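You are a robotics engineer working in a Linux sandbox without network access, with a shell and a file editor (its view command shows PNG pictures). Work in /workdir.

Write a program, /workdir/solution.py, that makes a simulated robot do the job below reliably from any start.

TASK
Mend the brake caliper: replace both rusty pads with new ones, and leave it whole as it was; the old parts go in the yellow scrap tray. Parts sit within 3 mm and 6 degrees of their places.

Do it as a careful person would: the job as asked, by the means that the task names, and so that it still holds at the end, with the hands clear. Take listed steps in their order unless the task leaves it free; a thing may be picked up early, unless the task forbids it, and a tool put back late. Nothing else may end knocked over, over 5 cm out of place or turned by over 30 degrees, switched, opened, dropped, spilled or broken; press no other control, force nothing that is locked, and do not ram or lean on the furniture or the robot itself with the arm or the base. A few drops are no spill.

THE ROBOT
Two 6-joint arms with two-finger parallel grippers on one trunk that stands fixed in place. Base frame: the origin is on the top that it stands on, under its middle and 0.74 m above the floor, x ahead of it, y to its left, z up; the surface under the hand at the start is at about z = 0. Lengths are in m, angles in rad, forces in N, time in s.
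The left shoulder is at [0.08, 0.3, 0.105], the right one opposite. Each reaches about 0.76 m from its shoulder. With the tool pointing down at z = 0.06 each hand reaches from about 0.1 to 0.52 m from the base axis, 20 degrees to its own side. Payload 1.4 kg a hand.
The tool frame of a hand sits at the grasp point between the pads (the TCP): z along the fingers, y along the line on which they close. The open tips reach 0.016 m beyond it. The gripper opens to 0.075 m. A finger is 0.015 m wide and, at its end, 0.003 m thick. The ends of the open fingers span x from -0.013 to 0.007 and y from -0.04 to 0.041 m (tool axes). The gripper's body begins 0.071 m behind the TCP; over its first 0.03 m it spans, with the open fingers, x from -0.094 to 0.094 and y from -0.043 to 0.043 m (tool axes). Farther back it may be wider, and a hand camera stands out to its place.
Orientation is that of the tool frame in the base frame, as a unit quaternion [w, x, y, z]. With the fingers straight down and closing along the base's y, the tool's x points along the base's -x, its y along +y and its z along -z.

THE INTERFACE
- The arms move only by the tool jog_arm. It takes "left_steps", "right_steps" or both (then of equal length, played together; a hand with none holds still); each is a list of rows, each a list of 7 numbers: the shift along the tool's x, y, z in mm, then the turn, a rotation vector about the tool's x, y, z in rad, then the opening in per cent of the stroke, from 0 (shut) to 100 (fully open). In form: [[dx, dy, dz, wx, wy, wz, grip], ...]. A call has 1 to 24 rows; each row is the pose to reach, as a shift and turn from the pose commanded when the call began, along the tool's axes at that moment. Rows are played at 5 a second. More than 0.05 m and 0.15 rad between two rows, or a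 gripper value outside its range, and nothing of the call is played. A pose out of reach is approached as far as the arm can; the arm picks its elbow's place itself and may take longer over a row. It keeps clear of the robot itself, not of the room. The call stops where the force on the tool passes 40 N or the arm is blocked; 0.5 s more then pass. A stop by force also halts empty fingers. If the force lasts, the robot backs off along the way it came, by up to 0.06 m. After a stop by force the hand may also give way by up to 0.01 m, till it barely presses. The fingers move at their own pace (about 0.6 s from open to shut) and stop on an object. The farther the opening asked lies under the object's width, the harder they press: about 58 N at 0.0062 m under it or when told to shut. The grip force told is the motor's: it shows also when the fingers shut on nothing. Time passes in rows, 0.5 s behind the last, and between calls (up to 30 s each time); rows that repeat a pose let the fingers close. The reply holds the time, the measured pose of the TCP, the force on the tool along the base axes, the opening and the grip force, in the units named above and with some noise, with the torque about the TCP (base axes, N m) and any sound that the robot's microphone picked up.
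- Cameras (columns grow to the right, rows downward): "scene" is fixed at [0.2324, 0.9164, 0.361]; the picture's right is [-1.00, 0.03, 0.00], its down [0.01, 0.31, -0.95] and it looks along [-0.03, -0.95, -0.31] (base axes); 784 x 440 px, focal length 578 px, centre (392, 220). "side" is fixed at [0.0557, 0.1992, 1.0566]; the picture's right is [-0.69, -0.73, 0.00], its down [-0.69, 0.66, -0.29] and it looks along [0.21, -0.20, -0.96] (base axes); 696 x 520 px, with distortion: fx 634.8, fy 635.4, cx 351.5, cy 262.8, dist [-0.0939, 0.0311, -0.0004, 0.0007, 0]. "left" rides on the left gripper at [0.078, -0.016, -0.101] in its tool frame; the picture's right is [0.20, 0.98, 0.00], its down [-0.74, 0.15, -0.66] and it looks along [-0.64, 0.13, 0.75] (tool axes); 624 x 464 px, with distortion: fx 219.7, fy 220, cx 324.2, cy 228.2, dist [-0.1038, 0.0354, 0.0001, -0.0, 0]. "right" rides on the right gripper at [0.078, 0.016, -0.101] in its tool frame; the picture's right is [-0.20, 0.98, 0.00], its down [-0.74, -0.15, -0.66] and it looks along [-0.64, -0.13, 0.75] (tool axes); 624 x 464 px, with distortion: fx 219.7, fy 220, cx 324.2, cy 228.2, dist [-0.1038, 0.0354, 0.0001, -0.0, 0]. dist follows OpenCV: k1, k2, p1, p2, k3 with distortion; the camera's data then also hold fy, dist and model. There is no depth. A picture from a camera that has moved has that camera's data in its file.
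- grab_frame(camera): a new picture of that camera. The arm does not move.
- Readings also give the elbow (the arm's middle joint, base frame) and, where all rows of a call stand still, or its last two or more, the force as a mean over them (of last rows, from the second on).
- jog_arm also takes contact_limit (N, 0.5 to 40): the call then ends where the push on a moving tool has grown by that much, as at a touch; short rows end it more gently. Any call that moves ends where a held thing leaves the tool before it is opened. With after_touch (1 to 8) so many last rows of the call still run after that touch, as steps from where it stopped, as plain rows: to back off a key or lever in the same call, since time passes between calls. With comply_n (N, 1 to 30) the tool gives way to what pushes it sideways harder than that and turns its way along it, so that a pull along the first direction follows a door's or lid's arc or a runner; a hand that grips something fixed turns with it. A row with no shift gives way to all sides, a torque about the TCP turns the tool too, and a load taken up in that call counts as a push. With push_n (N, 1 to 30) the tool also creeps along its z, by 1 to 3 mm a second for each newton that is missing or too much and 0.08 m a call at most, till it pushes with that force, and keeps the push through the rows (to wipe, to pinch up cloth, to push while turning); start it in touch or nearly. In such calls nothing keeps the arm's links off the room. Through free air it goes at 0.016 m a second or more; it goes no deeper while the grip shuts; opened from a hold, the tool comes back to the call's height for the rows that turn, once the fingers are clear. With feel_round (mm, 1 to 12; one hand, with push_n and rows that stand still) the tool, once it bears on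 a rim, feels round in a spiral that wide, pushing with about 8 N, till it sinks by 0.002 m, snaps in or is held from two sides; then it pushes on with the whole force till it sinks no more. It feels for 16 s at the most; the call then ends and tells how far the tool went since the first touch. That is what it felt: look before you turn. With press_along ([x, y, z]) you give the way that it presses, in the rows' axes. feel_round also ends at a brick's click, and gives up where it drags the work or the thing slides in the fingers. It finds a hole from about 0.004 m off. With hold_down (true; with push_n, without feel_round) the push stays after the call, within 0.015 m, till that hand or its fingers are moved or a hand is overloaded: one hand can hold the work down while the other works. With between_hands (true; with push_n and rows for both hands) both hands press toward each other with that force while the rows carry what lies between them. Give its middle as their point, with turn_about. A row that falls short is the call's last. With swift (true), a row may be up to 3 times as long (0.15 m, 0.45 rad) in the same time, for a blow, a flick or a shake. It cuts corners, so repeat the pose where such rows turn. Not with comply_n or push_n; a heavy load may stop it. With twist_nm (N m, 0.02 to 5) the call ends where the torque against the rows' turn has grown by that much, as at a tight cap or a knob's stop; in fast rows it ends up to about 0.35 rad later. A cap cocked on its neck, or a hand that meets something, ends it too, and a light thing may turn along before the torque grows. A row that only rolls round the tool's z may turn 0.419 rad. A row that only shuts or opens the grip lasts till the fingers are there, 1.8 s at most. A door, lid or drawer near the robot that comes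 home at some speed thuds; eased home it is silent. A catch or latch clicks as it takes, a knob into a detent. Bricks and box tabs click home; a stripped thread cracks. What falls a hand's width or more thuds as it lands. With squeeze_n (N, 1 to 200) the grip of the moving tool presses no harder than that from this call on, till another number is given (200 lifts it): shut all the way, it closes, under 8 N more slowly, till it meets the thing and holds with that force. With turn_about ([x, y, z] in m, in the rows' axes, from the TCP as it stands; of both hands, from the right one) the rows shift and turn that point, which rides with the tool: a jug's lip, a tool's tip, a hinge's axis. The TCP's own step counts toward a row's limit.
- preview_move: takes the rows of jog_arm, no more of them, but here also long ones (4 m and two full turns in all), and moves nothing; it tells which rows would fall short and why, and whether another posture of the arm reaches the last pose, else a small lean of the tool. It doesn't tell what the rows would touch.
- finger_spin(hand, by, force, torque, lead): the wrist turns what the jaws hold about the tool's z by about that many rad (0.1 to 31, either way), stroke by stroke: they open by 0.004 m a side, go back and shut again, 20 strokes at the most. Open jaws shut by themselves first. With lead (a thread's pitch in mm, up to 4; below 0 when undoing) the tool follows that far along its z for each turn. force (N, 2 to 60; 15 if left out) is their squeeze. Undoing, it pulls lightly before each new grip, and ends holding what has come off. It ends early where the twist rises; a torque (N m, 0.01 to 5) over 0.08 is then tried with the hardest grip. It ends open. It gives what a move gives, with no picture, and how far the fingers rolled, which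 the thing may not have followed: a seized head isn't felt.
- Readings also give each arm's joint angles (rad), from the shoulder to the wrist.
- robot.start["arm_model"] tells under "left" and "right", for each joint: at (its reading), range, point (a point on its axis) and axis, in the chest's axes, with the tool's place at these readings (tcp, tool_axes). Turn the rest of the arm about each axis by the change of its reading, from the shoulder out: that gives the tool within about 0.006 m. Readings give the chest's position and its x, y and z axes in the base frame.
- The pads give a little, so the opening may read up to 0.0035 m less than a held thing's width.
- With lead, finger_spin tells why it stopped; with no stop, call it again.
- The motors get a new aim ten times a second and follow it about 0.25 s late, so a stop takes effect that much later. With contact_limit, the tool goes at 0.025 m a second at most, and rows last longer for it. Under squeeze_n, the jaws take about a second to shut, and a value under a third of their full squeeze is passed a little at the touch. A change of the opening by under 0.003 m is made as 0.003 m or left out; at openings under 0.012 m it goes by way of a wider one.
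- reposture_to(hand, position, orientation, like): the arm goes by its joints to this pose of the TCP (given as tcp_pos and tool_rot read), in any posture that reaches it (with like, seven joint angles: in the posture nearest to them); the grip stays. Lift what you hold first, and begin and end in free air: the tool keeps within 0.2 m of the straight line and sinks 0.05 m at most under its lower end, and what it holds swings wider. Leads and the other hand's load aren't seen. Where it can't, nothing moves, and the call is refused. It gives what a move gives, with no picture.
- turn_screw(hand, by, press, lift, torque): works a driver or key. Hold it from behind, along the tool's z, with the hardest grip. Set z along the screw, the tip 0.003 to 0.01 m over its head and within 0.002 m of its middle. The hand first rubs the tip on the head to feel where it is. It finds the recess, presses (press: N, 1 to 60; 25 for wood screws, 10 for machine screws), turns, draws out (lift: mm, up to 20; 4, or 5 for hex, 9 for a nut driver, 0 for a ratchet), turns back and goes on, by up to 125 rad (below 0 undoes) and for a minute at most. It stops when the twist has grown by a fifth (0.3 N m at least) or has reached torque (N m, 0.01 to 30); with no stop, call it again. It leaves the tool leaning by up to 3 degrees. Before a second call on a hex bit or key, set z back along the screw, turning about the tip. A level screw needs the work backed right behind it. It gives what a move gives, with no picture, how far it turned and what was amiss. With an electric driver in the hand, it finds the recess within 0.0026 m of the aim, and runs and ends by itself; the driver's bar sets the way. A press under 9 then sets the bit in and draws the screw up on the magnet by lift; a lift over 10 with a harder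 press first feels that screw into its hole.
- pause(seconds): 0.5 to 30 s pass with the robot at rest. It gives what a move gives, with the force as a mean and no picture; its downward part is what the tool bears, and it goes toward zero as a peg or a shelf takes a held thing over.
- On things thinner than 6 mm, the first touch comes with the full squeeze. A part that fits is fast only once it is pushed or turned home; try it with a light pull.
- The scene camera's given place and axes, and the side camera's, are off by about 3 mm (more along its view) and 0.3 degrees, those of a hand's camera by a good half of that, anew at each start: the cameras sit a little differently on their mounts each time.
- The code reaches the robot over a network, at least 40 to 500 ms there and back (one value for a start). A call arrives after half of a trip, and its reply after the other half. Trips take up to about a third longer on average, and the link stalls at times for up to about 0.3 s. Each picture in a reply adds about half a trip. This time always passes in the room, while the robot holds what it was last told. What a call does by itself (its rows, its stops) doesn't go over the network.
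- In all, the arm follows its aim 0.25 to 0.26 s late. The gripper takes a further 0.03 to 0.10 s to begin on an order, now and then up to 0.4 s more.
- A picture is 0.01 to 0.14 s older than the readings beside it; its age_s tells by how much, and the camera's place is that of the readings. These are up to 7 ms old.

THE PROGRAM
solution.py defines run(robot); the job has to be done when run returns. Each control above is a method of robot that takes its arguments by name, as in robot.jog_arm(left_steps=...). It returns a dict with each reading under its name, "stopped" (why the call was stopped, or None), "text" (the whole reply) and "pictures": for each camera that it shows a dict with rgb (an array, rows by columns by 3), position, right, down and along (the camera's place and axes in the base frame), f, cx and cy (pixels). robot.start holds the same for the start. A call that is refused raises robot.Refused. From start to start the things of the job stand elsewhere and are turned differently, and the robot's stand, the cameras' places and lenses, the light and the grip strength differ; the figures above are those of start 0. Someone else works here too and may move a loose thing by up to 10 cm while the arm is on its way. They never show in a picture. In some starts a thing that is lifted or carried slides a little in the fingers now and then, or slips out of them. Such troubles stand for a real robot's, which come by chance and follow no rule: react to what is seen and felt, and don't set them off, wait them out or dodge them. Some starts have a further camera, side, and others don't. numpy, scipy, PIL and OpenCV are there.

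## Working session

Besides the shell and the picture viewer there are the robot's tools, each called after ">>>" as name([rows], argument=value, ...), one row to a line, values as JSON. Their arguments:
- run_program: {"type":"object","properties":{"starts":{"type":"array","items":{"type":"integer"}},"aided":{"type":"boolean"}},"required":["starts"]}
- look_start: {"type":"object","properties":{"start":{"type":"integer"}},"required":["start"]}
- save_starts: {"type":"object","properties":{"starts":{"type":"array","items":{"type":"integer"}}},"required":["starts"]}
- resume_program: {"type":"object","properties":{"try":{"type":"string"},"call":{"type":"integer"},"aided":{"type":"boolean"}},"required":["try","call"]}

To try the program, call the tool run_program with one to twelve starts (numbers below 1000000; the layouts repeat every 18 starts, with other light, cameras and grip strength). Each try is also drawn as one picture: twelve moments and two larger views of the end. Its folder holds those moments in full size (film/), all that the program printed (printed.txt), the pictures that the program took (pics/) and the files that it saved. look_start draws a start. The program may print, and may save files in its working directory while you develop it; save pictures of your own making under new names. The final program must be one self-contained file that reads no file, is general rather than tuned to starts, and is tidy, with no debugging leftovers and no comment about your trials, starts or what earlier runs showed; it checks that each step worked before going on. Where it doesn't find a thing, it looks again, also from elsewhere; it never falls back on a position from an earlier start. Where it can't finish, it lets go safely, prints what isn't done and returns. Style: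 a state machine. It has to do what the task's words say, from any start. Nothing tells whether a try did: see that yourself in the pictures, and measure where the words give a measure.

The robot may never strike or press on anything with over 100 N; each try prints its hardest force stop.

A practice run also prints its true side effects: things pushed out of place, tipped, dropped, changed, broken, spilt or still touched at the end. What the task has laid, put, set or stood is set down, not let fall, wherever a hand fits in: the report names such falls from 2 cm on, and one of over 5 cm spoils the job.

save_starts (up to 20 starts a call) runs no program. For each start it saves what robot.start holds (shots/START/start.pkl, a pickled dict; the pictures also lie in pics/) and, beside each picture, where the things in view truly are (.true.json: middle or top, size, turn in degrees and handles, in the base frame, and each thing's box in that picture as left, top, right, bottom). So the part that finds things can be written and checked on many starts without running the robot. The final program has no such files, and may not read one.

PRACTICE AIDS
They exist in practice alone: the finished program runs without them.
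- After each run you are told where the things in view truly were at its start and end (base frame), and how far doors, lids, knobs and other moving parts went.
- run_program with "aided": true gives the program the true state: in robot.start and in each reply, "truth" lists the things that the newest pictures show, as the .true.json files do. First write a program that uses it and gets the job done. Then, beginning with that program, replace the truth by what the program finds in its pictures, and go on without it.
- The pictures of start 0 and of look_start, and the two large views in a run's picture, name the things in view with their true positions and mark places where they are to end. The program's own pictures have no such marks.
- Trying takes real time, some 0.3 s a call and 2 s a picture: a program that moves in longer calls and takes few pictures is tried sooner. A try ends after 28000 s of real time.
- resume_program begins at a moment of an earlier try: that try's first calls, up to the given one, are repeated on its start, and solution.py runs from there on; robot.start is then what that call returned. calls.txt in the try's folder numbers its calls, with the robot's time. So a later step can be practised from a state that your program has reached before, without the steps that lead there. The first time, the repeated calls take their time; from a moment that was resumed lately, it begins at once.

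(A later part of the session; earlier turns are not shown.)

```bash
cd /workdir && cat src/e_world.py
```

```text
# ------------------------------------------------------------------------- the bench

# How far a thing may be from where it is expected: x, y, z in mm and turns in degrees, along its own axes.
ON_TABLE = (15, 15, .2, .15, .15, 10)
STANDING = (12, 12, .3, .3, 3, 10)
LYING = (15, 15, 3, 4, 4, 12)
IN_SLOT = (1, 1, .4, .5, 2, 1.5)
ON_PADS = (2, 3, 2, 5, 4, 4)
IN_LUG = (4, .4, .4, .01, 2, 1.5)
IN_FINGERS = (1.5, .4, 2, 1, 4, 1)
SLIDING = (.25, .2, 3, .5, 1, .5)
SWINGING = (4, .5, 6, 2, 10, 2)
DRIFT = (.3, .3, .3, .3, .3, .3)
EASY = 25
CLEARLY = .12    # by how much a fit has to be better to count against the expected one
# The ways in which each body can rest on the table: its pose, the turns to try, and its slack.
PAD_RESTS = [(np.eye(4), range(0, 360, 15), STANDING), (at(pitch=-90), range(0, 360, 15), LYING),
             (at(z=15, pitch=90), range(0, 360, 15), LYING)]
RESTS = {CALIPER: [(np.eye(4), range(-20, 21, 10), ON_TABLE)], TRAY: [(np.eye(4), range(-90, 90, 10), ON_TABLE)],
         HOLDER: [(np.eye(4), range(0, 360, 10), ON_TABLE)], OLD_PAD: PAD_RESTS, NEW_PAD: PAD_RESTS,
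         SPRING: [(np.eye(4), range(0, 180, 10), ON_TABLE)], PIN: [(at(z=6.5, pitch=3), range(0, 360, 10), LYING)]}
# Balls that outline the hand and one finger, in the tool frame: x, y, z, radius.
PALM_BALLS = np.array([(85, 0, -108, 26), (45, 0, -118, 18), (-44, 0, -120, 36), (-44, 0, -170, 60)]
                      + [(x, y, -92, 22) for x in (-75, -40, -5) for y in (-25, 25)], float)
FINGER_BALLS = np.array([(3, 2, 14, 2), (-4, 2, 14, 2), (3, 2, 5, 3), (-11, 2, 5, 3), (1, 3, -5, 4), (-19, 2, -5, 4),
                         (-1, 5, -20, 7), (-16, 4, -20, 7), (-31, 3, -20, 6), (-4, 9, -42, 11), (-27, 7, -42, 11),
                         (-49, 4, -42, 9), (-5, 12, -62, 13), (-75, 4, -64, 10)], float)
# The robot's own mast and shoulders: x, y and z ranges.
ROBOT_BOXES = np.array([[(-60, 50), (-50, 50), (0, 60)], [(-90, 25), (-25, 25), (0, 600)]]
                       + [[(0, 120), (y - 45, y + 45), (0, 160)] for y in (-300, 300)]
                       + [[(15, 105), (y - 105, y + 105), (0, 6)] for y in (-300, 300)], float)


class Thing:
    """A body on the bench. It rides with its parent, which is another thing, an arm or nothing."""

    def __init__(self, belief, name, body, material, place='lost', slack=ON_TABLE, parent=None, local=np.eye(4)):
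        self.belief, self.name, self.body, self.material = belief, name, body, material
        self.boxes = np.array([np.c_[corners.min(0), corners.max(0)] for corners, _ in body.parts])
        self.is_now(place, slack, parent, local)

    @property
    def pose(self):
        return self.local if self.parent is None else self.parent.pose @ self.local

    @property
    def known(self):
        return self.place != 'lost' and (not isinstance(self.parent, Thing) or self.parent.known)

    def is_now(self, place, slack, parent, local, pivot=np.eye(4)):
        """Note where the thing has got to, and how far it may be off there about a frame of its own."""
        self.place, self.slack, self.parent, self.local, self.pivot = place, in_radians(slack), parent, local, pivot
        self.doubt()

    def lose(self):
        self.is_now('lost', ON_TABLE, None, self.pose)

    def doubt(self):
        self.belief.loosen(self, 0, self.slack)

    def correct(self, change):
        self.local = self.local @ self.pivot @ nudged(np.eye(4), change) @ inverse(self.pivot)


def box_distance(boxes, points):
    """Distance from each point to the nearest of the boxes."""
    beyond = np.maximum(np.maximum(boxes[:, :, 0] - points[:, None], points[:, None] - boxes[:, :, 1]), 0)
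    return np.linalg.norm(beyond, axis=2).min(1)


class Bench:
    """What is known of the things, and the ways of looking at them."""

    def __init__(self, belief):
        self.belief, self.things = belief, []

    def add(self, *description):
        self.things.append(Thing(self.belief, *description))
        return self.things[-1]

    def scene(self, arm, without=()):
        to_camera = inverse(arm.camera)
        return arm.own_parts() + [(thing.body, to_camera @ thing.pose) for thing in self.things
                                  if thing not in without and thing.known]

    def clearance(self, points, thing):
        """Distance from each point to the robot or to anything known other than this thing."""
        gaps = box_distance(ROBOT_BOXES, points)
        for other in self.things:
            if other is not thing and other.known:
                local = apply(inverse(other.pose), points)
                near = np.linalg.norm(local - other.body.middle, axis=1) < other.body.radius + 70
                gaps[near] = np.minimum(gaps[near], box_distance(other.boxes, local[near]))
        return gaps

    def ease(self, thing, grip, frames, wanted=True):
        """How freely a grip takes the thing at each of these poses, up to EASY; below 0 it cannot.

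        It is the least of the joints' margins in degrees and of the gaps round the hand in millimetres,
        where a gap counts for more the nearer it is to the fingertips.
        """
        tools = frames @ grip.pose
        ease = np.minimum(grip.arm.margin(tools), grip.arm.margin(at(z=70) @ tools)).clip(max=EASY) * wanted
        fingers = FINGER_BALLS + (0, grip.opening / 2, 0, 0)
        balls = np.vstack([PALM_BALLS, fingers, fingers * (1, -1, 1, 1)])
        reached = ease > 0
        centres = (np.einsum('nij,bj->nbi', tools[reached, :3, :3], balls[:, :3]) + tools[reached, None, :3, 3])
        centres = centres.reshape(-1, 3)
        gaps = np.minimum(self.clearance(centres, thing), centres[:, 2]).reshape(-1, len(balls)) - balls[:, 3]
        ease[reached] = np.minimum(ease[reached], (gaps * np.maximum(120 / (35 - balls[:, 2]), 1)).min(1))
        return ease

    def free_spots(self, thing, radius, farthest):
        """Upright poses on the table that leave a thing this much room, and the ease that the room gives."""
        places = np.array([(x, y, 15) for x in np.arange(110, farthest, 15) for y in np.arange(-260, 261, 15)], float)
        room = self.clearance(places, thing) - radius
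        turns = np.array([at(yaw=yaw) for yaw in range(0, 360, 15)])
        spots = np.vstack([pose(place=(x, y, 0)) @ turns for x, y, _ in places[room > 0]])
        return spots, np.repeat(room[room > 0] + 2, len(turns)).clip(max=EASY)

    @staticmethod
    def lies_in(thing, tray):
        corners = apply(inverse(tray.pose) @ thing.pose, thing.body.corners)
        return tray.known and (np.abs(corners.mean(0) - tray.body.middle) < (62, 82, 30)).all()

    def outline(self, arm, thing):
        """The shape to look for, with the pads that stand in it if it is the holder, and the rest of the scene."""
        contents = [part for part in self.things if part.parent is thing and part.place == 'holder']
        parts = [piece for part in contents for piece in placed(part.body.parts, part.local)]
        return Body(thing.body.parts + parts, 3) if parts else thing.body, self.scene(arm, [thing] + contents)

    def expectation(self, arm, thing, body):
        """How uncertain a thing's pose is in the camera's frame, and the gain for what is learnt about it."""
        centre, dependence, link = apply(thing.pose, body.middle), {}, thing
        while isinstance(link, Thing):
            dependence[link], link = levers(link.pose @ link.pivot, centre), link.parent
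        if link is not arm:
            dependence[arm.lasting] = dependence[arm.play] = -arm.jacobian(arm.joints + arm.offsets, centre)
        to_camera = np.kron(np.eye(2), arm.camera[:3, :3].T)
        return self.belief.predict({subject: to_camera @ matrix for subject, matrix in dependence.items()})

    def measure(self, arm, view, thing, starts=()):
        """Fit a thing to the view, from where it is expected or from other starts."""
        body, others = self.outline(arm, thing)
        covariance, gain = self.expectation(arm, thing, body)
        expected = inverse(arm.camera) @ thing.pose
        reaches = (10, 7, 5, 3, 2, 2) if thing.parent is None else (6, 4, 3, 2, 2)
        result = max((fit(view, body, start, others, expected, covariance, reaches) for start in starts or [expected]),
                     key=lambda found: found.quality)
        self.last = (expected, result, others)  #D
        return result, body, covariance, gain

    def sight(self, arm, view, thing, good=.4, starts=()):
        """Measure a thing and, if the fit is good, learn from it."""
        self.belief.loosen(thing, 1, np.minimum(thing.slack / 4, in_radians(DRIFT)))
        result, body, covariance, gain = self.measure(arm, view, thing, starts)
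        note(self, arm, view, thing, *self.last, good)  #D
        if result.quality < good:
            return False
        for _ in range(3):
            self.belief.correct(gain @ centred_offset(body, result.pose, inverse(arm.camera) @ thing.pose))
        self.belief.sharpen(covariance, gain, result.information / 2)
        return True

    def follow(self, arm, view, thing):
        """Sight a held thing, which may have slid down between the fingers, or else have swung."""
        pivot = inverse(arm.camera) @ thing.pose @ thing.pivot
        starts = [pivot @ at(z=z, pitch=swing) @ inverse(thing.pivot) for swing in (0, -14, 14) for z in (0, 4, 8)]
        self.belief.loosen(thing, 1, in_radians(SLIDING))
        quality = self.measure(arm, view, thing, starts[:3])[0].quality
        if quality < .65:
            covariance = self.belief.covariance.copy()
            self.belief.loosen(thing, 1, in_radians(SWINGING))
            if self.sight(arm, view, thing, max(.4, quality + CLEARLY), starts):
                return True
            self.belief.covariance = covariance
        return self.sight(arm, view, thing, .3, starts[:3])

    def track(self, arm, view, thing, good=.45):
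        """Sight a thing; if it fits only so-so where it is expected, search its neighbourhood for a better fit."""
        quality = self.measure(arm, view, thing)[0].quality
        if quality < good + .2:
            covariance = self.belief.covariance.copy()
            self.belief.loosen(arm.play, 1, arm.play.spreads)
            if thing.body is not CALIPER:
                thing.doubt()
            if self.sight(arm, view, thing, max(good, quality + CLEARLY), self.neighbours(arm, view, thing)):
                return True
            self.belief.covariance = covariance
        return self.sight(arm, view, thing, good)

    def neighbours(self, arm, view, thing):
        """The expected pose of a thing in the view, and those near it that match the colours best."""
        body, others = self.outline(arm, thing)
        span = np.clip(2.5 * np.sqrt(np.linalg.eigvalsh(self.expectation(arm, thing, body)[0][:3, :3])[-1]), 20, 70)
        to_camera, centre = inverse(arm.camera), at(*apply(thing.pose, body.middle))
        guesses = [to_camera @ centre @ at(z=z * span, yaw=yaw) @ inverse(centre) @ thing.pose
                   for yaw in (-7, 0, 7) for z in (-.25, 0, .25)]
        found = search(view, body, guesses, grid(span, span / 10) @ to_camera[:3, :3].T, others)
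        return [to_camera @ thing.pose] + [start for _, start in found[:4]]

    def hot_spots(self, arm, view, thing, near, count):
        """Places on the table, rather near than far, where the view shows most of a thing's colour."""
        pitch, size = 4, thing.body.radius
        x, y = np.meshgrid(np.arange(60, 540, pitch), np.arange(-480, 540, pitch))
        points = apply(inverse(arm.camera), np.c_[x.ravel(), y.ravel(), np.full(x.size, thing.body.middle[2])])
        pixels = view.project(points)
        heat = np.zeros(len(points), np.float32)
        seen = np.flatnonzero(view.shows(pixels) & (points[:, 2] > 30))
        heat[seen] = view.classes[pixels[seen, 1].astype(int), pixels[seen, 0].astype(int), thing.material]
        hot = np.flatnonzero(heat > .3)
        hidden = cast(self.scene(arm, [thing]), points[hot] / points[hot, 2:])[1]
        heat[hot[(hidden == thing.material) | (hidden == HAND)]] = 0
        heat = cv2.GaussianBlur(np.where(heat > .3, heat, 0).reshape(x.shape), (0, 0), size / pitch / 4)
        heat = np.where(heat > .1, heat, 0) / (1 + (np.hypot(x - near[0], y - near[1]) / 200) ** 2)
        spots = []
        while len(spots) < count and heat.max() > 0:
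            best = heat.argmax()
            spots.append((x.flat[best], y.flat[best]))
            heat[np.hypot(x - x.flat[best], y - y.flat[best]) < .8 * size] = 0
        return spots

    def discover(self, arm, view, thing, near):
        """Guesses at where a thing rests on the table, from the colours in the view."""
        to_camera, (whole, others) = inverse(arm.camera), self.outline(arm, thing)
        reach = min(.8 * thing.body.radius, 60)
        shifts = grid(reach, reach / 10) @ to_camera[:3, :3].T
        found = []
        for (x, y), (rest, yaws, slack) in itertools.product(self.hot_spots(arm, view, thing, near, 4), RESTS[thing.body]):
            centred = at(*-apply(rest, thing.body.middle)[:2]) @ rest
            guesses = [to_camera @ at(x, y, yaw=yaw) @ centred for yaw in yaws]
            found += [(score, ('table', slack, None, arm.camera @ frame, inverse(centred)))
                      for score, frame in search(view, whole, guesses, shifts, others)[:2]]
        found = [(score, guess) for score, guess in sorted(found, key=lambda entry: -entry[0])
                 if self.clearance(apply(guess[3], [thing.body.middle]) + (0, 0, 5), thing)[0] > 3]
        log('discover', thing.name, [(round(float(s), 2), g[3][:3, 3].round(), round(yaw_of(g[3] @ g[4]))) for s, g in found[:3]])  #D
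        return [guess for score, guess in found[:5] if score > .45]

    def identify(self, arm, view, thing, guesses):
        """Take up the guess that fits the view best, if it fits well."""
        qualities = []
        for guess in guesses:
            thing.is_now(*guess)
            result = self.measure(arm, view, thing)[0]
            qualities.append(result.quality * min(result.count / 90, 1) * thing.known)
        log('identify', np.array(qualities))  #D
        if max(qualities, default=0) > .55:
            thing.is_now(*guesses[np.argmax(qualities)])
            if self.sight(arm, view, thing):
                return True
        thing.lose()
        return False

    def is_bare(self, arm, view, centre, radius):
        """Whether the table shows empty round a point, as far as it is in sight."""
        shifts = grid(radius, 4)
        points = apply(inverse(arm.camera), shifts[np.linalg.norm(shifts, axis=1) <= radius] + [*centre[:2], 0])
        free = points[view.shows(view.project(points)) & (cast(self.scene(arm), points / points[:, 2:])[2] < 0)]
        log('bare', len(free) / len(points), view.likeness(free, np.full(len(free), TABLE)) if len(free) else 0)  #D
        return len(free) > .3 * len(points) and view.likeness(free, np.full(len(free), TABLE)) > .75
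```

```bash
cd /workdir && cat src/f_job.py
```

```text
# --------------------------------------------------------------------------- the job

TILT = 30                         # of the left hand at the caliper
TOUCH = (-2, 0, 10)               # where the fingers take a thing, in the tool frame
PARKED = 70.5                     # how far a pin is drawn to clear the pads and still hang in its lug
HARDEST = 24                      # newtons on a pin
FOOTPRINT = 42                    # radius of the bare table that a part is set down on
FAIR = 6                          # the ease that is good enough
PATIENCE = 32                     # grasps and troubles before the job is given up
REST = {'left': tool_at((260, 300, 175), 0, 0), 'right': tool_at((250, -300, 175), 0, 0)}

Grip = namedtuple('Grip', 'arm pose opening width squeeze')


def head_grip(arm):
    """The fingers on two flats of a pin's head."""
    return Grip(arm, tool_at((5.7, 0, 0), 0, TILT, (-1.5, 0, 8)), 30, 13.5, 200)


def bar_grip(arm, heading=-90, tilt=TILT):
    """The fingers on the ends of the spring's bar."""
    return Grip(arm, tool_at((0, 0, 12.5), heading, tilt, TOUCH), 64, 50, 20)


def plate_grip(arm, heading, tilt=TILT):
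    """The fingers on both faces of a pad's back plate, under its notch."""
    return Grip(arm, tool_at((2.5, 0, 58), heading, tilt, TOUCH), 24, 5, 200)


def side_grip(arm, heading, tilt):
    """The fingers on both sides of a pad: on the plate if they come from its back, else on the lining."""
    from_back = (heading == 0) == (tilt > 0)
    return Grip(arm, tool_at((3 if from_back else 14, 0, 32), heading, tilt, TOUCH), STROKE, 64, 200)


def turned(lies, step):
    return [at(yaw=yaw) @ lie for lie in lies for yaw in range(0, 360, step)]


def pin_in_lug(side, drawn):
    """The pose of a pin that is drawn so far, drooping once it is out of the far lug, and the point it hangs by."""
    lug = at(x=27 + max(drawn, 0))
    return PIN_SEATS[side] @ at(x=-drawn) @ lug @ at(pitch=-3 * (drawn > 50)) @ inverse(lug), lug


class Job:
    """The state machine. Each state does one step, checks it, and returns the next state."""

    def __init__(self, robot):
        belief = Belief()
        self.left, self.right = self.arms = [Arm(robot, side, belief) for side in ('left', 'right')]
        self.bench = Bench(belief)
        add = self.bench.add
        self.caliper = caliper = add('caliper', CALIPER, RED)
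        self.tray, self.holder = add('tray', TRAY, YELLOW), add('holder', HOLDER, DARK)
        self.spring = add('spring', SPRING, STEEL, 'seated', IN_SLOT, caliper, SPRING_SEAT)
        self.pins = {side: add('pin', PIN, YELLOW, 'seated', IN_LUG, caliper, PIN_SEATS[side]) for side in SIGNS}
        self.old_pads = {side: add('old pad', OLD_PAD, RUST, 'seated', IN_SLOT, caliper, PAD_SEATS[side])
                         for side in SIGNS}
        self.new_pads = {side: add('new pad', NEW_PAD, BLUE, 'holder', IN_SLOT, self.holder, HOLDER_SEATS[side])
                         for side in SIGNS}
        self.part = self.side = self.goal = None    # the part at hand, its side of the caliper, where it is to go
        self.grip = self.spots = None               # how it is held, and where it may be set down on its way

    # ---- looking

    def make_way(self, arm):
        """Take the other arm out of this one's way."""
        other = self.right if arm is self.left else self.left
        if distance(other.pose, REST[other.side]) > 50:
            other.travel(REST[other.side], CRUISE)

    def go(self, arm, goal, height=CRUISE):
        self.make_way(arm)
        arm.travel(goal, CARRY if arm.load and height else height)

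    def reaches(self, arm, goal):
        self.make_way(arm)
        return arm.reaches(goal)

    def lookouts(self, near):
        """Arms and their poses for looking at a place from three sides, and then at the whole table."""
        others = sorted(itertools.product((190, 330), range(-340, 461, 160)), key=lambda p: np.hypot(*(near - p)))
        for place, turn in [(near, 0), (near, -45), (near, 45)] + [(place, 0) for place in others]:
            arm = self.left if place[1] > -40 or self.left.load else self.right
            heading = np.degrees(np.arctan2(*(place - arm.pivots[0, :2])[::-1])) + turn
            tools = [at(*place, yaw=heading) @ tool_at((4 - 3 * tilt, 0, 190), 0, tilt) for tilt in (8, 20, 35)]
            yield from [(arm, tool) for tool in tools if arm.margin(tool) > FAIR][:1]

    def seats(self, thing):
        """The places made for a thing, to which it may have gone back."""
        if thing.body is PIN:
            return [('ajar', IN_LUG, self.caliper, *pin_in_lug(self.side, drawn)) for drawn in range(0, 81, 8)]
        if thing.body is SPRING:
            return [('ajar', ON_PADS, self.caliper, SPRING_SEAT @ at(0, y, 12 + abs(roll) / 7, roll=roll) @ at(z=-12), at(z=12))
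                    for y, roll in [(0, 0)] + [(s * y, s * roll) for s in SIGNS for y in (4, 8) for roll in (1, 10, 18)]]
        if thing is not self.part:
            return []
        seats = [('seated', IN_SLOT, self.caliper, PAD_SEATS[self.side])]
        return seats + [('holder', IN_SLOT, self.holder, HOLDER_SEATS[self.side])] * (thing.body is NEW_PAD)

    def look_at(self, arm, tool):
        """Take a picture from a pose, and take bearings from the big things in it."""
        self.go(arm, tool)
        view = arm.look()
        for base in sorted((self.caliper, self.tray, self.holder), key=lambda base: distance(base.pose, tool)):
            if base.known and distance(base.pose, tool) < 330:
                self.bench.track(arm, view, base, .55)
        return view

    def find(self, thing, near):
        """Look for a thing from one lookout after the other."""
        for arm, tool in self.lookouts(np.array(near, float)):
            view = self.look_at(arm, tool)
            guesses = self.seats(thing) + self.bench.discover(arm, view, thing, near)
            if self.bench.identify(arm, view, thing, guesses):
                return
        thing.is_now('lost', ON_TABLE, None, at(*near))
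        raise Trouble(f'the {thing.name} is not to be found')

    def see(self, arm, thing):
        """Look at a thing afresh, and at what it rests in; what is not there any more counts as lost."""
        view, base = arm.look(), thing.parent or thing
        if not self.bench.track(arm, view, base):
            missing = base
        elif thing is not base and not self.bench.sight(arm, view, thing):
            missing = thing
        else:
            return
        if missing is not self.caliper:
            missing.lose()
        raise Trouble(f'the {missing.name} is not where it was')

    def see_held(self, target=None):
        """Look at how the part sits in the fingers, and at where it is to go."""
        arm = self.grip.arm
        view = arm.look()
        if not self.bench.follow(arm, view, self.part):
            raise Trouble(f'the {self.part.name} is not in the fingers as it was')
        log('    in hand', show(offset(inverse(self.part.pivot) @ self.grip.pose @ self.part.local @ self.part.pivot, np.eye(4))), round(arm.width, 1))  #D
        if target and not self.bench.track(arm, view, target):
            if target is not self.caliper:
                target.lose()
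            raise Trouble(f'the {target.name} is not where it was')
        return view

    # ---- planning

    def grips(self):
        """The grips with which the part at hand can be put in its place, the usual one first, and all its grips."""
        if self.part.body is PIN:
            return [head_grip(self.left)], []
        if self.part.body is SPRING:
            return [bar_grip(self.left)], [bar_grip(*how) for how in itertools.product(self.arms, (-90, 90), (10, 30))]
        every = [plate_grip(*how) for how in itertools.product(self.arms, (-90, 90), range(0, 41, 10))]
        every += [side_grip(*how) for how in itertools.product(self.arms, (0, 180), (-55, -45, 45, 55, 65))]
        final = [plate_grip(self.left, 90 * self.side)]
        return final + [grip for grip in every if grip.arm is self.left and self.part.body is OLD_PAD], every

    def plan_stopover(self, now, final, every):
        """The best of the grips now for standing the part where a final grip can take it, and the spots for that.

        Where no grip leads there easily, the spots are those from which another grip does.
        """
        part, ease = self.part, self.bench.ease
        spots, room = self.bench.free_spots(part, FOOTPRINT, self.caliper.pose[0, 3] + 40)

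        def narrowed(grip, worth):
            return np.minimum(worth, ease(part, grip, spots, worth > 0))

        worth = np.max([narrowed(grip, room) for grip in final[:1]], axis=0)
        for last in (False, True):
            plans = [(grip, narrowed(grip, np.minimum(worth, first))) for grip, first in now]
            grip, best = max(plans, key=lambda plan: plan[1].max())
            if last or best.max() > FAIR:
                break
            worth = np.max([worth] + [narrowed(other, np.minimum(room, narrowed(other, worth).max()))
                                      for other in every if other.opening < STROKE], axis=0)
        score = best - .02 * np.linalg.norm(spots[:, :3, 3] - part.pose[:3, 3], axis=1)
        log('stopover', grip.arm.side, best.max(), last)  #D
        return grip, [spots[k] for k in np.argsort(-score) if best[k] > 0]

    # ---- handling

    def grasp(self, grip):
        """Come down on the part, looking on the way, and shut the fingers on it."""
        arm, part = grip.arm, self.part
        heights = (30, 0) if part.parent is self.caliper else (85, 30, 0)
        for loose in (part, part.parent):
            if loose not in (None, self.caliper):
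                loose.doubt()
        arm.opening = grip.opening
        self.go(arm, at(z=heights[0]) @ part.pose @ grip.pose)
        for height in heights:
            if height < heights[0]:
                arm.glide(at(z=height + 22) @ part.pose @ grip.pose, at(z=height) @ part.pose @ grip.pose)
            self.see(arm, part)
        arm.settle(part.pose @ grip.pose, .7)
        arm.set_opening(0, squeeze_n=grip.squeeze)
        log('grasp', part.name, arm.width, show(offset(arm.pose, part.pose @ grip.pose)))  #D
        if abs(arm.width - grip.width) > 3 + .06 * grip.width:
            self.let_go(arm, grip.opening)
            raise Trouble(f'the fingers missed the {part.name}')
        plumb = at(*TOUCH, pitch=np.degrees(np.arctan2(-arm.pose[2, 0], -arm.pose[2, 2])))
        part.is_now('held', IN_FINGERS, arm, inverse(grip.pose), grip.pose @ plumb)
        self.grip, arm.load = grip, arm.width

    def lower(self, goal, beyond, step=9):
        """Lower the part to the goal and beyond, till it bears; returns how far above the goal it stays."""
        arm, part = self.grip.arm, self.part
        height = reached = part.pose[2, 3] - goal[2, 3]
        while height > -beyond and reached - height < 3.5:
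            height = max(height - np.clip(height - 3, 2.5, step), -beyond)
            arm.glide(at(z=height) @ goal @ inverse(part.local))
            *aside, reached = part.pose[:3, 3] - goal[:3, 3]
            arm.trim[:2] -= .5 * np.clip(aside, -2, 2)
            log('  lower', round(height), show(offset(part.pose, goal)), arm.reply[arm.side + '_force'])  #D
        return reached

    @staticmethod
    def let_go(arm, opening):
        """Take the pressure off, open the fingers and go up."""
        arm.load = None
        arm.glide(arm.pose)
        arm.set_opening(opening)
        arm.glide(at(z=35) @ arm.pose)

    def tool_for(self, frame):
        """The tool pose that brings the held part to a pose in the caliper's frame."""
        return self.caliper.pose @ frame @ inverse(self.part.local)

    def bring_in(self, way_in):
        """Carry the part over the caliper, and look at both at each pose of the way in."""
        arm, first = self.left, self.tool_for(way_in[0])
        self.go(arm, first, 0 if distance(arm.pose, first) < 40 else CARRY)
        for frame in way_in:
            if frame is not way_in[0]:
                arm.glide(self.tool_for(frame))
            self.see_held(self.caliper)
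            arm.settle(self.tool_for(frame))

    def drawn(self):
        """How far the pin at hand is out of its seat."""
        return -(inverse(self.caliper.pose @ PIN_SEATS[self.side]) @ self.part.pose)[0, 3]

    def pin_tool(self, drawn):
        return self.tool_for(PIN_SEATS[self.side] @ at(x=-drawn))

    def slide_pin(self, target, hardest):
        """Slide the held pin along its holes, pressing as hard as that takes; returns whether it clicked home."""
        arm, force, clicked = self.left, 0., False
        sign = np.sign(target - self.drawn())
        direction = -sign * self.caliper.pose[:3, 0]
        for _ in range(60):
            goal = self.drawn() + sign * min(5, sign * (target - self.drawn()))
            arm.glide(self.pin_tool(goal), force=force * direction)
            lag = sign * (goal - self.drawn())
            log(f'  slide {goal:.0f} F{force:.1f}', show(offset(arm.pose, self.pin_tool(goal))), arm.reply['left_force'], arm.heard, true_pin(self, self.side))  #D
            if sign * (target - self.drawn()) < 1 or (force >= hardest and lag > 1) or clicked:
                break
            clicked = bool(arm.heard) and goal < 4
            force = 0 if lag < -4 else np.clip(force + lag / arm.give(direction), 0, hardest)
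        arm.glide(self.pin_tool(self.drawn() - .3 * sign * force))
        return clicked

    def release_pin(self, least, most):
        """Let go of the pin, and see that it is drawn as far as it should be."""
        self.part.is_now('ajar', IN_LUG, self.caliper, *pin_in_lug(self.side, self.drawn()))
        self.let_go(self.left, self.grip.opening)
        self.see(self.left, self.part)
        log('released', self.drawn(), true_pin(self, self.side))  #D
        if not least < self.drawn() < most:
            raise Trouble(f'the pin is not {self.goal} as it should be')
        self.part.place = self.goal

    # ---- states

    def survey(self):
        """Find the cameras' places on the hands, then the caliper, the tray and the holder."""
        for arm in self.arms:
            for heading in (0, 40, -40):
                arm.travel(REST[arm.side] @ at(yaw=heading), 0)
                if arm.calibrate(arm.look()):
                    break
        for thing, near in ((self.caliper, (290, 100)), (self.tray, (280, 300)), (self.holder, (250, -170))):
            if not thing.known:
                self.find(thing, near)
                if np.hypot(*(thing.pose[:2, 3] - near)) > 60:
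                    self.look_at(*next(self.lookouts(thing.pose[:2, 3])))
        return self.choose

    def steps(self):
        """The steps that count now, in their order: the parts, where they are to go, and the state that puts them."""
        refit = any(pad.place != 'seated' for pad in self.new_pads.values())
        spring = {0: self.spring}
        return ([(self.pins, 'parked', self.park_pin)] * (refit or self.spring.place != 'seated')
                + [(spring, 'table', self.set_down)] * refit
                + [(self.old_pads, 'tray', self.lay_in_tray), (self.new_pads, 'seated', self.seat_pad),
                   (spring, 'seated', self.seat_spring), (self.pins, 'seated', self.press_pin)])

    def choose(self):
        """Go on with the first step that is still to do."""
        if not self.caliper.known:
            return self.survey
        for parts, self.goal, put in self.steps():
            for self.side, self.part in parts.items():
                if self.part.place == 'held':
                    return put if self.spots is None else self.set_down
                if self.part.place != self.goal:
                    return self.take if self.part.known else self.look_for
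        return self.finish

    def look_for(self):
        thing = self.part if self.part.place == 'lost' else self.part.parent
        self.find(thing, thing.pose[:2, 3])
        if thing.body is OLD_PAD and self.bench.lies_in(thing, self.tray):
            thing.is_now('tray', LYING, self.tray, inverse(self.tray.pose) @ thing.pose)
        log('found', thing.name, thing.place, show(offset(thing.pose, np.eye(4))), true_things(self, TRUE_NAMES[thing.name]))  #D
        return self.choose

    def take(self):
        """Pick the part up: as it is needed if that can be done, else for a stopover on the table."""
        part, (final, every) = self.part, self.grips()
        in_caliper = part.parent is self.caliper
        if part is self.spring and not in_caliper and part.pose[:2, 1] @ (self.left.pivots[0] - part.pose[:3, 3])[:2] < 0:
            part.local = part.local @ at(yaw=180)

        rated = [(grip, self.bench.ease(part, grip, part.pose[None])[0]) for grip in final + every
                 if grip.opening < STROKE or part.pose[2, 2] < .9]
        rated = [(final[0], EASY)] if in_caliper else [entry for entry in rated if entry[1] > 0]
        while rated:
            direct = [entry for entry in rated if entry[1] >= FAIR and any(entry[0] is grip for grip in final)]
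            if direct and self.goal != 'table':
                grip, self.spots = max(direct, key=lambda entry: entry[1])[0], None
            else:
                grip, self.spots = self.plan_stopover(rated, final, every)
            if in_caliper or self.reaches(grip.arm, part.pose @ grip.pose):
                break
            rated = [entry for entry in rated if entry[0] is not grip]
        else:
            part.lose()
            raise Trouble(f'there is no way to take the {part.name}')
        self.grasp(grip)
        if part.body is not PIN:
            height = 76 if in_caliper and part is not self.spring else 28
            grip.arm.glide(*(at(z=height * k / 3) @ grip.arm.pose for k in (1, 2, 3)))
            self.see_held()
        return self.choose

    def park_pin(self):
        for hardest in (HARDEST, 4, 4, 4):
            self.slide_pin(PARKED, hardest)
            self.see_held(self.caliper)
            self.left.settle(self.pin_tool(self.drawn()))
            log('drawn', self.drawn(), true_pin(self, self.side))  #D
            if abs(self.drawn() - PARKED) < 1.5:
                break
        self.release_pin(PARKED - 3, PARKED + 5)
        return self.choose

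    def press_pin(self):
        """Press the pin home; where it jams on the way, draw it back and line it up anew."""
        for _ in range(3):
            self.left.settle(self.pin_tool(self.drawn()))
            clicked = self.slide_pin(-15, HARDEST)
            if clicked or self.drawn() < 3:
                break
            self.slide_pin(min(self.drawn() + 12, PARKED), HARDEST)
            self.see_held(self.caliper)
        self.release_pin(-5, 5 if clicked else 3.5)
        return self.choose

    def set_down(self):
        """Stand the part on the first of its spots that shows bare table."""
        arm, part = self.grip.arm, self.part
        while self.spots:
            spot = self.spots.pop(0)
            log('spot', spot[:2, 3], yaw_of(spot))  #D
            if not self.reaches(arm, spot @ inverse(part.local)):
                continue
            self.go(arm, at(z=45) @ spot @ inverse(part.local))
            if self.bench.is_bare(arm, self.see_held(), spot[:3, 3], FOOTPRINT):
                arm.glide(at(z=12) @ spot @ inverse(part.local))
                arm.settle(at(z=12) @ spot @ inverse(part.local), 1)
                self.lower(spot, 14)
                part.is_now('table', ON_TABLE if part is self.spring else STANDING, None, spot)
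                self.let_go(arm, self.grip.opening + 2)
                self.see(arm, part)
                return self.choose
            self.spots = [other for other in self.spots if distance(spot, other) > FOOTPRINT]
        raise Trouble(f'there is no room for the {part.name}')

    def lay_in_tray(self):
        """Put the pad's foot on the tray's floor, leaning far over, so that it lies down as the fingers leave."""
        arm, pad, tray = self.left, self.part, self.tray
        if tray.known:
            self.go(arm, tool_at((*tray.pose[:2, 3] + (10, -20), 185), -60, 15))
            tray.doubt()
            self.see_held(tray)
        else:
            self.find(tray, tray.pose[:2, 3])
        other = self.old_pads[-self.side]
        taken = (inverse(tray.pose) @ other.pose @ at(*pad.body.middle))[1, 3] if other.place == 'tray' else -self.side
        options = []
        for x, y, yaw, way, lean in itertools.product((-15, 0, 15), (30, 45), range(0, 360, 15), SIGNS, (45, 60, 90)):
            foot = at(x, -np.sign(taken) * y, 4, yaw=yaw) @ at(x=-25 * way)
            options.append([foot @ at(pitch=way * degrees) @ at(x=-15 * (way > 0)) for degrees in (lean, 90)])
        options = np.array(options)
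        ease = self.bench.ease(pad, self.grip._replace(pose=inverse(pad.local)), tray.pose @ options[:, 0])
        score = ease.clip(max=2 * FAIR) - 6 * options[:, 0, 2, 2] + .1 * abs(options[:, 0, 1, 3])
        for leaning, flat in options[[k for k in np.argsort(-score) if ease[k] > 0]]:
            if self.reaches(arm, tray.pose @ leaning @ inverse(pad.local)):
                break
        else:
            raise Trouble('the hand cannot get into the tray')
        log('tray', ease.max(), leaning[2, 2])  #D
        self.go(arm, at(z=45) @ tray.pose @ leaning @ inverse(pad.local))
        self.see_held(tray)
        arm.glide(at(z=20) @ tray.pose @ leaning @ inverse(pad.local))
        arm.settle(at(z=20) @ tray.pose @ leaning @ inverse(pad.local), 1)
        self.lower(tray.pose @ leaning, 14)
        pad.is_now('tray', LYING, tray, flat @ at(z=-8), at(*pad.body.middle, pitch=90))
        arm.load = None
        arm.set_opening(self.grip.opening + 6)
        arm.glide(arm.pose @ at(z=-35), at(z=40) @ arm.pose @ at(z=-35))
        view = arm.look()
        self.bench.track(arm, view, tray)
        log('laid', true_things(self, 'rusty pad'))  #D
        if not (self.bench.track(arm, view, pad) and self.bench.lies_in(pad, tray)):
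            pad.lose()
        return self.choose

    def seat_pad(self):
        """Bring the pad's foot into the pocket clear of the wall, then along the wall past the disc and down."""
        arm, pad, seat = self.left, self.part, PAD_SEATS[self.side]
        self.bring_in([seat @ at(x=4, z=z) for z in (76, 58, 53)])
        for x, y in ((4, 0), (5, 2.3), (5, -2.3), (4, 4.5), (4, -4.5)):
            arm.settle(self.tool_for(seat @ at(x, y, 53)))
            if self.lower(self.caliper.pose @ seat @ at(x, y, 42), 0, 3) < 2.5:
                arm.glide(self.tool_for(seat @ at(-2.5, y, 42.5)))
                if all(self.lower(self.caliper.pose @ seat @ at(out, y, z), 6 * (z == 0), step) < 3
                       for out, z, step in ((-1.5, 35, 3), (0, 0, 9))):
                    break
            arm.glide(self.tool_for(seat @ at(1, y, 48)), self.tool_for(seat @ at(x, y, 53)))
            log('CAUGHT', x, y)  #D
        else:
            arm.glide(self.tool_for(seat @ at(x=2, z=76)))
            pad.doubt()
            raise Trouble('the new pad does not go in')
        pad.is_now('seated', IN_SLOT, self.caliper, seat)
        self.let_go(arm, 20)
        self.see(arm, pad)
        log('fitted', show(offset(pad.local, seat)), true_things(self, 'new blue pad'))  #D
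        return self.choose

    def seat_spring(self):
        arm, spring = self.left, self.spring
        self.bring_in([SPRING_SEAT @ at(z=z) for z in (28, 10)])
        self.lower(self.caliper.pose @ SPRING_SEAT, 6)
        spring.is_now('ajar', ON_PADS, self.caliper, SPRING_SEAT, at(z=12))
        self.let_go(arm, 62)
        self.see(arm, spring)
        self.go(arm, self.caliper.pose @ tool_at((-20, 0, 140), 0, 15))
        self.see(arm, spring)
        error = offset(spring.local, SPRING_SEAT)
        log('spring', show(error), true_things(self, 'pad spring'))  #D
        if (np.abs(error) > in_radians((2, 1.8, 1.5, 4, 3, 4))).any():
            raise Trouble('the spring does not lie in the notches')
        spring.place = 'seated'
        return self.choose

    def finish(self):
        for arm in self.arms:
            self.make_way(arm)
        print('Both pads are replaced, and the caliper is whole again.')

    def regroup(self):
        """After a trouble: note what has left the fingers, and raise the empty hands."""
        for arm in self.arms:
            if self.part and self.part.parent is arm and not arm.load:
                self.part.lose()
            if not arm.load and arm.pose[2, 3] < CRUISE:
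                arm.glide(at(z=20) @ arm.pose)
        return self.choose

    def give_up(self):
        """Tell what is not done, put down what is held, and take the hands away."""
        for parts, goal, _ in self.steps()[-4:]:
            for part in parts.values():
                if part.place != goal:
                    print(f'Not done: a {part.name} is not in its place.')
        if self.left.load and self.part.body is PIN:
            self.let_go(self.left, self.grip.opening)
        elif self.left.load or self.right.load:
            self.spots = self.plan_stopover([(self.grip, EASY)], [self.grip], [])[1]
            self.set_down()
        for arm in self.arms:
            self.make_way(arm)


def run(robot):
    job = Job(robot)
    state, patience = job.survey, PATIENCE
    while state:
        log('==', state.__name__, job.part and job.part.name, job.side, LAST['r'].get('clock')) if state != job.choose else save(False)  #D
        patience -= state == job.take
        try:
            state = state() if patience > 0 else job.give_up()
        except (Trouble, robot.Refused, np.linalg.LinAlgError) as trouble:
            log('TROUBLE', trouble, true_things(job, TRUE_NAMES[job.part.name]) if job.part else '')  #D
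            print(f'Trouble: {trouble}.')
            state = job.regroup if patience > 0 else None
            patience -= 1
    save()  #D
```

```bash
cd /workdir && cat src/z_debug.py mk.sh sub.py o.sh ov.py; cat dev/mock.py dev/m1.py; ls dev runs; cat dev/lib.py
```

```text
import pickle, time
np.set_printoptions(precision=2, suppress=True, linewidth=200)
OUT = open('out.txt', 'w'); NOTES = []; VIEWS = []; T0 = time.process_time()
def log(*a): print(*[round(float(x), 2) if isinstance(x, (float, np.floating)) else x for x in a], file=OUT, flush=True)
def show(e): return '[' + ' '.join(f'{x:.1f}' for x in np.r_[e[:3], np.degrees(e[3:])]) + ']'
_look = Arm.look
def look(self):
    v = _look(self); v.number = len(VIEWS); VIEWS.append(dict(side=self.side, camera=self.camera, width=self.width, mount=self.mount)); return v
Arm.look = look
BODIES = dict(CALIPER=CALIPER, HOLDER=HOLDER, TRAY=TRAY, OLD_PAD=OLD_PAD, NEW_PAD=NEW_PAD, PIN=PIN, SPRING=SPRING, F0=FINGERS[-1], F1=FINGERS[1], PALM=PALM)
def bname(b): return next((k for k, v in BODIES.items() if v is b), None)
def note(bench, arm, view, thing, expected, result, others, good):
    e = offset(arm.camera @ result.pose, arm.camera @ expected)
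    t = template(view, thing.body, result.pose, others, False)
    like = view.likeness(*t) if t else -1
    log(f'  #{view.number} n{len(NOTES)} {thing.name} q{result.quality:.2f} n{result.count} l{like:.2f}', show(e), '' if result.quality >= good else 'BAD')
    NOTES.append(dict(view=view.number, name=thing.name, place=thing.place, body=bname(thing.body), pose=result.pose, expected=expected, q=result.quality, others=[(bname(b), T) for b, T in others], camera=arm.camera, d=arm.offsets.copy()))
LAST = {}
_read = Arm.read
def read(self, reply):
    _read(self, reply); LAST['r'] = reply
    if 'truth' in reply and 'c' not in LAST:
        c = [t for t in things_of(reply) if t['name'] == 'pad spring']
        if c: LAST['c'] = np.array([*c[0]['centre'][:2], 0]) * 1000
Arm.read = read
def things_of(r):
    t = r.get('truth', []); return t['things'] if isinstance(t, dict) else t
def true_things(job, name):
    return [((np.array(t['centre']) * 1000 - LAST.get('c', 0)).round().astype(int).tolist(), t['yaw'], t['tilt']) for t in things_of(LAST['r']) if t['name'] == name]
def true_pin(job, side):
    return [(-c[0] - 8, c[1] - 24 * side, c[2], y + 90, t - 90) for c, y, t in true_things(job, 'pad pin') if abs(c[1] - 24 * side) < 24]
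TRUE_NAMES = {'pin': 'pad pin', 'spring': 'pad spring', 'old pad': 'rusty pad', 'new pad': 'new blue pad', 'tray': 'yellow scrap tray', 'holder': 'pad holder', 'caliper': 'x'}
def save(end=True):
    if end: log('cpu', time.process_time() - T0, 'clock', LAST['r'].get('clock'))
    pickle.dump((VIEWS, NOTES), open('log.pkl', 'wb'))
cd /workdir
if [ "$1" = final ]; then cat src/[a-y]_*.py | grep -v '#D$' > solution.py; else cat src/[a-z]_*.py > solution.py; fi
python -m pyflakes solution.py 2>/dev/null; python -c "import ast;ast.parse(open('/workdir/solution.py').read())"
def sub(p,a,b,n=1):
    p='/workdir/src/'+{'a':'a_geometry','b':'b_shapes','c':'c_vision','d':'d_arm','e':'e_world','f':'f_job','z':'z_debug'}[p]+'.py'
    s=open(p).read(); assert s.count(a)>=1,(p,a); assert n!=1 or s.count(a)==1,('many',p,a); open(p,'w').write(s.replace(a,b))
cat $(ls -d /workdir/runs/$1* | tail -1)/out.txt
# ov.py RUN COLS SCALE n3 n5 v7 ...  (nK: note overlay, eK: with expected too, vK: plain view)
exec(open('/workdir/dev/lib.py').read())
V,N=load(sys.argv[1]); ims=[]; sc=int(sys.argv[3])
for a in sys.argv[4:]:
    k=int(a[1:])
    if a[0]=='v': im=cv2.imread(V[k]['file']); im=cv2.resize(im[:330,60:560],None,fx=sc,fy=sc,interpolation=cv2.INTER_CUBIC)
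    else:
        n=N[k]; B=BODIES[n['body']]
        im=overlay(view_of(V[n['view']]),[(B,n['pose'])]+([(B,n['expected'])] if a[0]=='e' else []),[(BODIES[b],T) for b,T in n['others'] if b],scale=sc).copy()
    cv2.putText(im,a,(3,14),0,.5,(255,255,255),2); ims.append(im)
tile(ims,int(sys.argv[2]))
# offline stand-in for the robot: ideal arms, pictures rendered from the program's own shapes. Finds logic errors only.
exec(open('/workdir/dev/lib.py').read().replace('"OUT = sys.stdout"','"OUT = open(\'/tmp/mock_%d.txt\' % os.getpid(), \'w\')"'))
RGB={RED:(190,45,40),BLUE:(55,95,165),YELLOW:(215,190,65),RUST:(135,78,42),STEEL:(200,200,196),DARK:(62,62,60),TABLE:(165,134,104),LINING:(105,94,78),HAND:(55,55,53),MIRROR:(190,190,186)}
RGB=np.array([RGB[k] for k in range(10)],np.float32)
class Mock:
    class Refused(Exception): pass
    def __init__(s,k,events=()):
        s.start=pickle.load(open(f'/workdir/shots/{k%18}/start.pkl','rb')); s.events=list(events); s.calls=0; s.clock=0; s.pics=0
        c,h,psi,_,_=pickle.load(open('/workdir/dev/lay.pkl','rb'))[k%18]
        C=s.C=at(*np.array(c)*1000); H=at(*np.array(h)*1000,yaw=psi)
        s.T={'caliper':[CALIPER,C],'tray':[TRAY,at(-40,255)@C],'holder':[HOLDER,H],'spring':[SPRING,C@SPRING_SEAT]}
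        for d in SIGNS: s.T.update({f'pin{d}':[PIN,C@PIN_SEATS[d]],f'old{d}':[OLD_PAD,C@PAD_SEATS[d]],f'new{d}':[NEW_PAD,H@HOLDER_SEATS[d]]})
        s.arms={n:Arm(s,n,Belief()) for n in ('left','right')}; s.held={}; s.R={k:v for k,v in s.start.items()}
        for n,a in s.arms.items(): a.tool=a.command=a.reading; a.view=View(s.start['pictures'][n]); a.R=a.view.rays(np.stack(np.meshgrid(np.arange(624),np.arange(464)),-1))
    def reply(s,stop=None,heard=None):
        r=dict(s.R,stopped=stop,heard=heard,clock=round(s.clock,1))
        for n,a in s.arms.items():
            q=Rotation.from_matrix(a.tool[:3,:3]).as_quat(); J=np.zeros(7); J[a.used]=a.solve(a.tool)
            r.update({n+'_tcp_pos':a.tool[:3,3]/1000,n+'_tool_rot':[q[3],*q[:3]],n+'_joint angles':J,n+'_grip_width':a.width/1000})
        return r
    def floor(s,name,F):
        B=s.T[name][0]; m=apply(F,B.middle); l=apply(inverse(s.C),m); low=apply(F,B.corners)[:,2].min()
        if abs(l[0])<25 and abs(l[1])<20: return (81.5 if B is SPRING else 30)-low
        t=apply(inverse(s.T['tray'][1]),m); h=apply(inverse(s.T['holder'][1]),m)
        return (4 if abs(t[0])<80 and abs(t[1])<100 else 10 if abs(h[0])<70 and abs(h[1])<45 else 0)-low
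    def settle(s,name):
        B,F=s.T[name]
        if B is PIN: return
        if B is not SPRING and F[2,2]<.9:
            up=F[2,0]>0; m=apply(F,B.middle); yaw=np.degrees(np.arctan2(F[1,1],F[0,1]))-90
            F=at(m[0],m[1],0,yaw=yaw,pitch=-90 if up else 90)@at(*-B.middle)
        s.T[name][1]=at(z=s.floor(name,F))@F
    def jog_arm(s,left_steps=None,right_steps=None,**o):
        n='left' if left_steps else 'right'; a=s.arms[n]; rows=left_steps or right_steps; s.calls+=1; base=a.command; heard=None
        assert 1<=len(rows)<=24; s.clock+=.2*len(rows)+.8
        for row in rows:
            T=base@pose(rotation(row[3:6]),row[:3]); assert distance(T,a.command)<50 and angle(T,a.command)<8.6,'row'; a.command=T
            if a.margin(T)<-25: print('far',n,a.margin(T))
            if n in s.held:
                name,rel=s.held[n]
                if name[:3]=='pin':
                    d=int(name[3:]); x=(inverse(s.C@PIN_SEATS[d])@T@rel)[0,3]
                    if x>0: heard='snap'
                    T=s.C@PIN_SEATS[d]@at(x=min(x,0))@inverse(rel)
                else: T=at(z=max(0,s.floor(name,T@rel)))@T
                s.T[name][1]=T@rel
            a.tool=T; w=row[6]*.75
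            for e in list(s.events):
                if e[0](s):
                    s.events.remove(e); was=n in s.held; e[1](s)
                    if was and n not in s.held: a.width=0; a.command=a.tool; return s.reply('the held thing left the tool')
            if n in s.held and w>a.width: s.settle(s.held.pop(n)[0])
            if n not in s.held:
                if w<1 and a.width>1:
                    for name,(B,F) in s.T.items():
                        if name in('caliper','tray','holder'): continue
                        ys=np.arange(-a.width/2,a.width/2,.25); P=np.array([(x,y,z) for y in ys for x in (-5,-2,1,4) for z in np.arange(2,15.1,.5)])
                        L=apply(inverse(F)@T,P); ins=(np.maximum.reduceat(B.planes[:,:3]@L.T+B.planes[:,3:],B.first)<0).any(0)
                        if ins.any(): y=P[ins,1]; w=np.ptp(y)+.25; s.T[name][1]=F=T@at(y=-(y.max()+y.min())/2)@inverse(T)@F; s.held[n]=(name,inverse(T)@F); break
                a.width=w
        return s.reply(None,heard)
    def preview_move(s,**k):
        assert len(list(k.values())[0])<=24; return dict(text='every row is in reach')
    def grab_frame(s,camera):
        a=s.arms[camera]; cam=a.tool@a.mount; s.pics+=1
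        sc=a.own_parts()+[(B,inverse(cam)@F) for B,F in s.T.values()]
        R=a.R.reshape(464,624,3)[:340].reshape(-1,3)
        d,m,f=cast(sc,R); shade=np.ones(len(f))
        for i,(B,F) in enumerate(sc):
            k=(f>=0)&(f//OWN_FACES==i); N=B.planes[f[k]%OWN_FACES,:3]@(cam@F)[:3,:3].T; shade[k]=.78+.25*N@[-.4,.3,.85]
        im=np.full((464,624,3),50,np.float32); im[:340]=(RGB[m]*shade[:,None]).reshape(340,624,3)
        im=np.clip(cv2.GaussianBlur(im,(0,0),.7)+np.random.randn(464,624,3)*1.5,0,255).astype(np.uint8)
        if os.environ.get('PICS'): cv2.imwrite(f'/tmp/m_{s.pics-1}.png',im[...,::-1])
        return dict(pictures={camera:dict(s.start['pictures'][camera],rgb=im)})
    def report(s):
        for n,(B,F) in s.T.items():
            if n[:3] in('pin','new','spr'):
                seat=SPRING_SEAT if n=='spring' else (PIN_SEATS if n[0]=='p' else PAD_SEATS)[int(n[3:])]
                e=offset(inverse(s.C)@F,seat); print(n,round(np.linalg.norm(e[:3]),1),round(np.degrees(np.linalg.norm(e[3:]))),end='; ')
            if n[:3]=='old': print(n,apply(inverse(s.T['tray'][1])@F,B.middle).round(),end='; ')
        print(s.calls,'calls',s.pics,'pics',round(s.clock),OUT.name)
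def holding(name,z=0,side=None): return lambda s: any(h[0]==name and side in(None,n) for n,h in s.held.items()) and s.T[name][1][2,3]>z
def drop(name,F):
    def f(s): s.held={n:h for n,h in s.held.items() if h[0]!=name}; s.T[name][1]=F(s); s.settle(name)
    return f
def move(names,M):
    def f(s):
        c=at(*s.T[names[0]][1][:3,3])
        for n in names: s.T[n][1]=c@M@inverse(c)@s.T[n][1]
    return f
def save(end=True): pass
exec(open('/workdir/dev/mock.py').read())
for k in sys.argv[1:]:
    m=Mock(int(k)); run(m); print(k,end=': '); m.report()
dev:
ba1.py
base.py
e1.py
e2.py
e3.py
e4.py
exp.py
fp.pkl
joint.py
lay.pkl
lib.py
m1.py
mock.py
models.py
p003.pkl
par.pkl
par2.pkl
plan.py
reach.py
s1.py
t1.py
t2.py
t3.py
t4.py
t5.py
t6.py
t7.py
t8.py
t9.py
u1.py
vis.py

runs:
002_start0
003_start0
004_start13
004_start3
004_start4
004_start9
005_start0
006_start0
007_start0
008_start0
009_start0
010_start0
011_start0
012_start1
012_start4
012_start8
013_start1
013_start2
013_start4
013_start8
014_start1
014_start2
014_start4
014_start8
015_start2
016_start8
017_start1
017_start2
017_start3
017_start4
017_start5
017_start6
018_start10
018_start11
018_start12
018_start13
018_start2
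018_start6
018_start7
018_start9
import os, sys, glob, json
sys.path.insert(0,'/workdir')
from tile import tile
exec(''.join(open(f).read() for f in sorted(glob.glob('/workdir/src/[a-z]_*.py'))).replace("OUT = open('out.txt', 'w')","OUT = sys.stdout"),globals())
def rundir(r): return sorted(glob.glob(f'/workdir/runs/{r}*'))[-1]
def load(r):
    d=rundir(r); V,N=pickle.load(open(d+'/log.pkl','rb'))
    fs=[f for f in sorted(glob.glob(d+'/pics/*.png'),key=lambda f:int(os.path.basename(f).split('_')[0])) if not os.path.basename(f).startswith('000')][-len(V):]
    for v,f in zip(V,fs): v['file']=f
    return V,N
def view_of(v):
    j=json.load(open(v['file'][:-4]+'.json')); j['rgb']=cv2.imread(v['file'])[...,::-1].copy(); return View(j)
def overlay(view,scene,others=(),box=None,scale=3,pad=25):
    im=cv2.resize((view.image[...,::-1]*255).astype(np.uint8),None,fx=scale,fy=scale,interpolation=cv2.INTER_CUBIC); allp=[]
    for n,(b,T) in enumerate(scene):
        e=visible_edges(view,b,T,list(others)); allp.append(np.clip(view.project(apply(T,b.corners)),0,view.size))
        if e is None: continue
        for p in (e[1]+.5)*scale-.5: cv2.circle(im,(int(round(p[0]*16)),int(round(p[1]*16))),14,[(0,255,0),(255,0,255),(255,255,0),(0,255,255),(0,0,255)][n%5],-1,cv2.LINE_AA,4)
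    if box is None:
        p=np.vstack(allp); box=np.r_[np.maximum(p.min(0)-pad,0),p.max(0)+pad].astype(int)
    return im[box[1]*scale:box[3]*scale,box[0]*scale:box[2]*scale]
```

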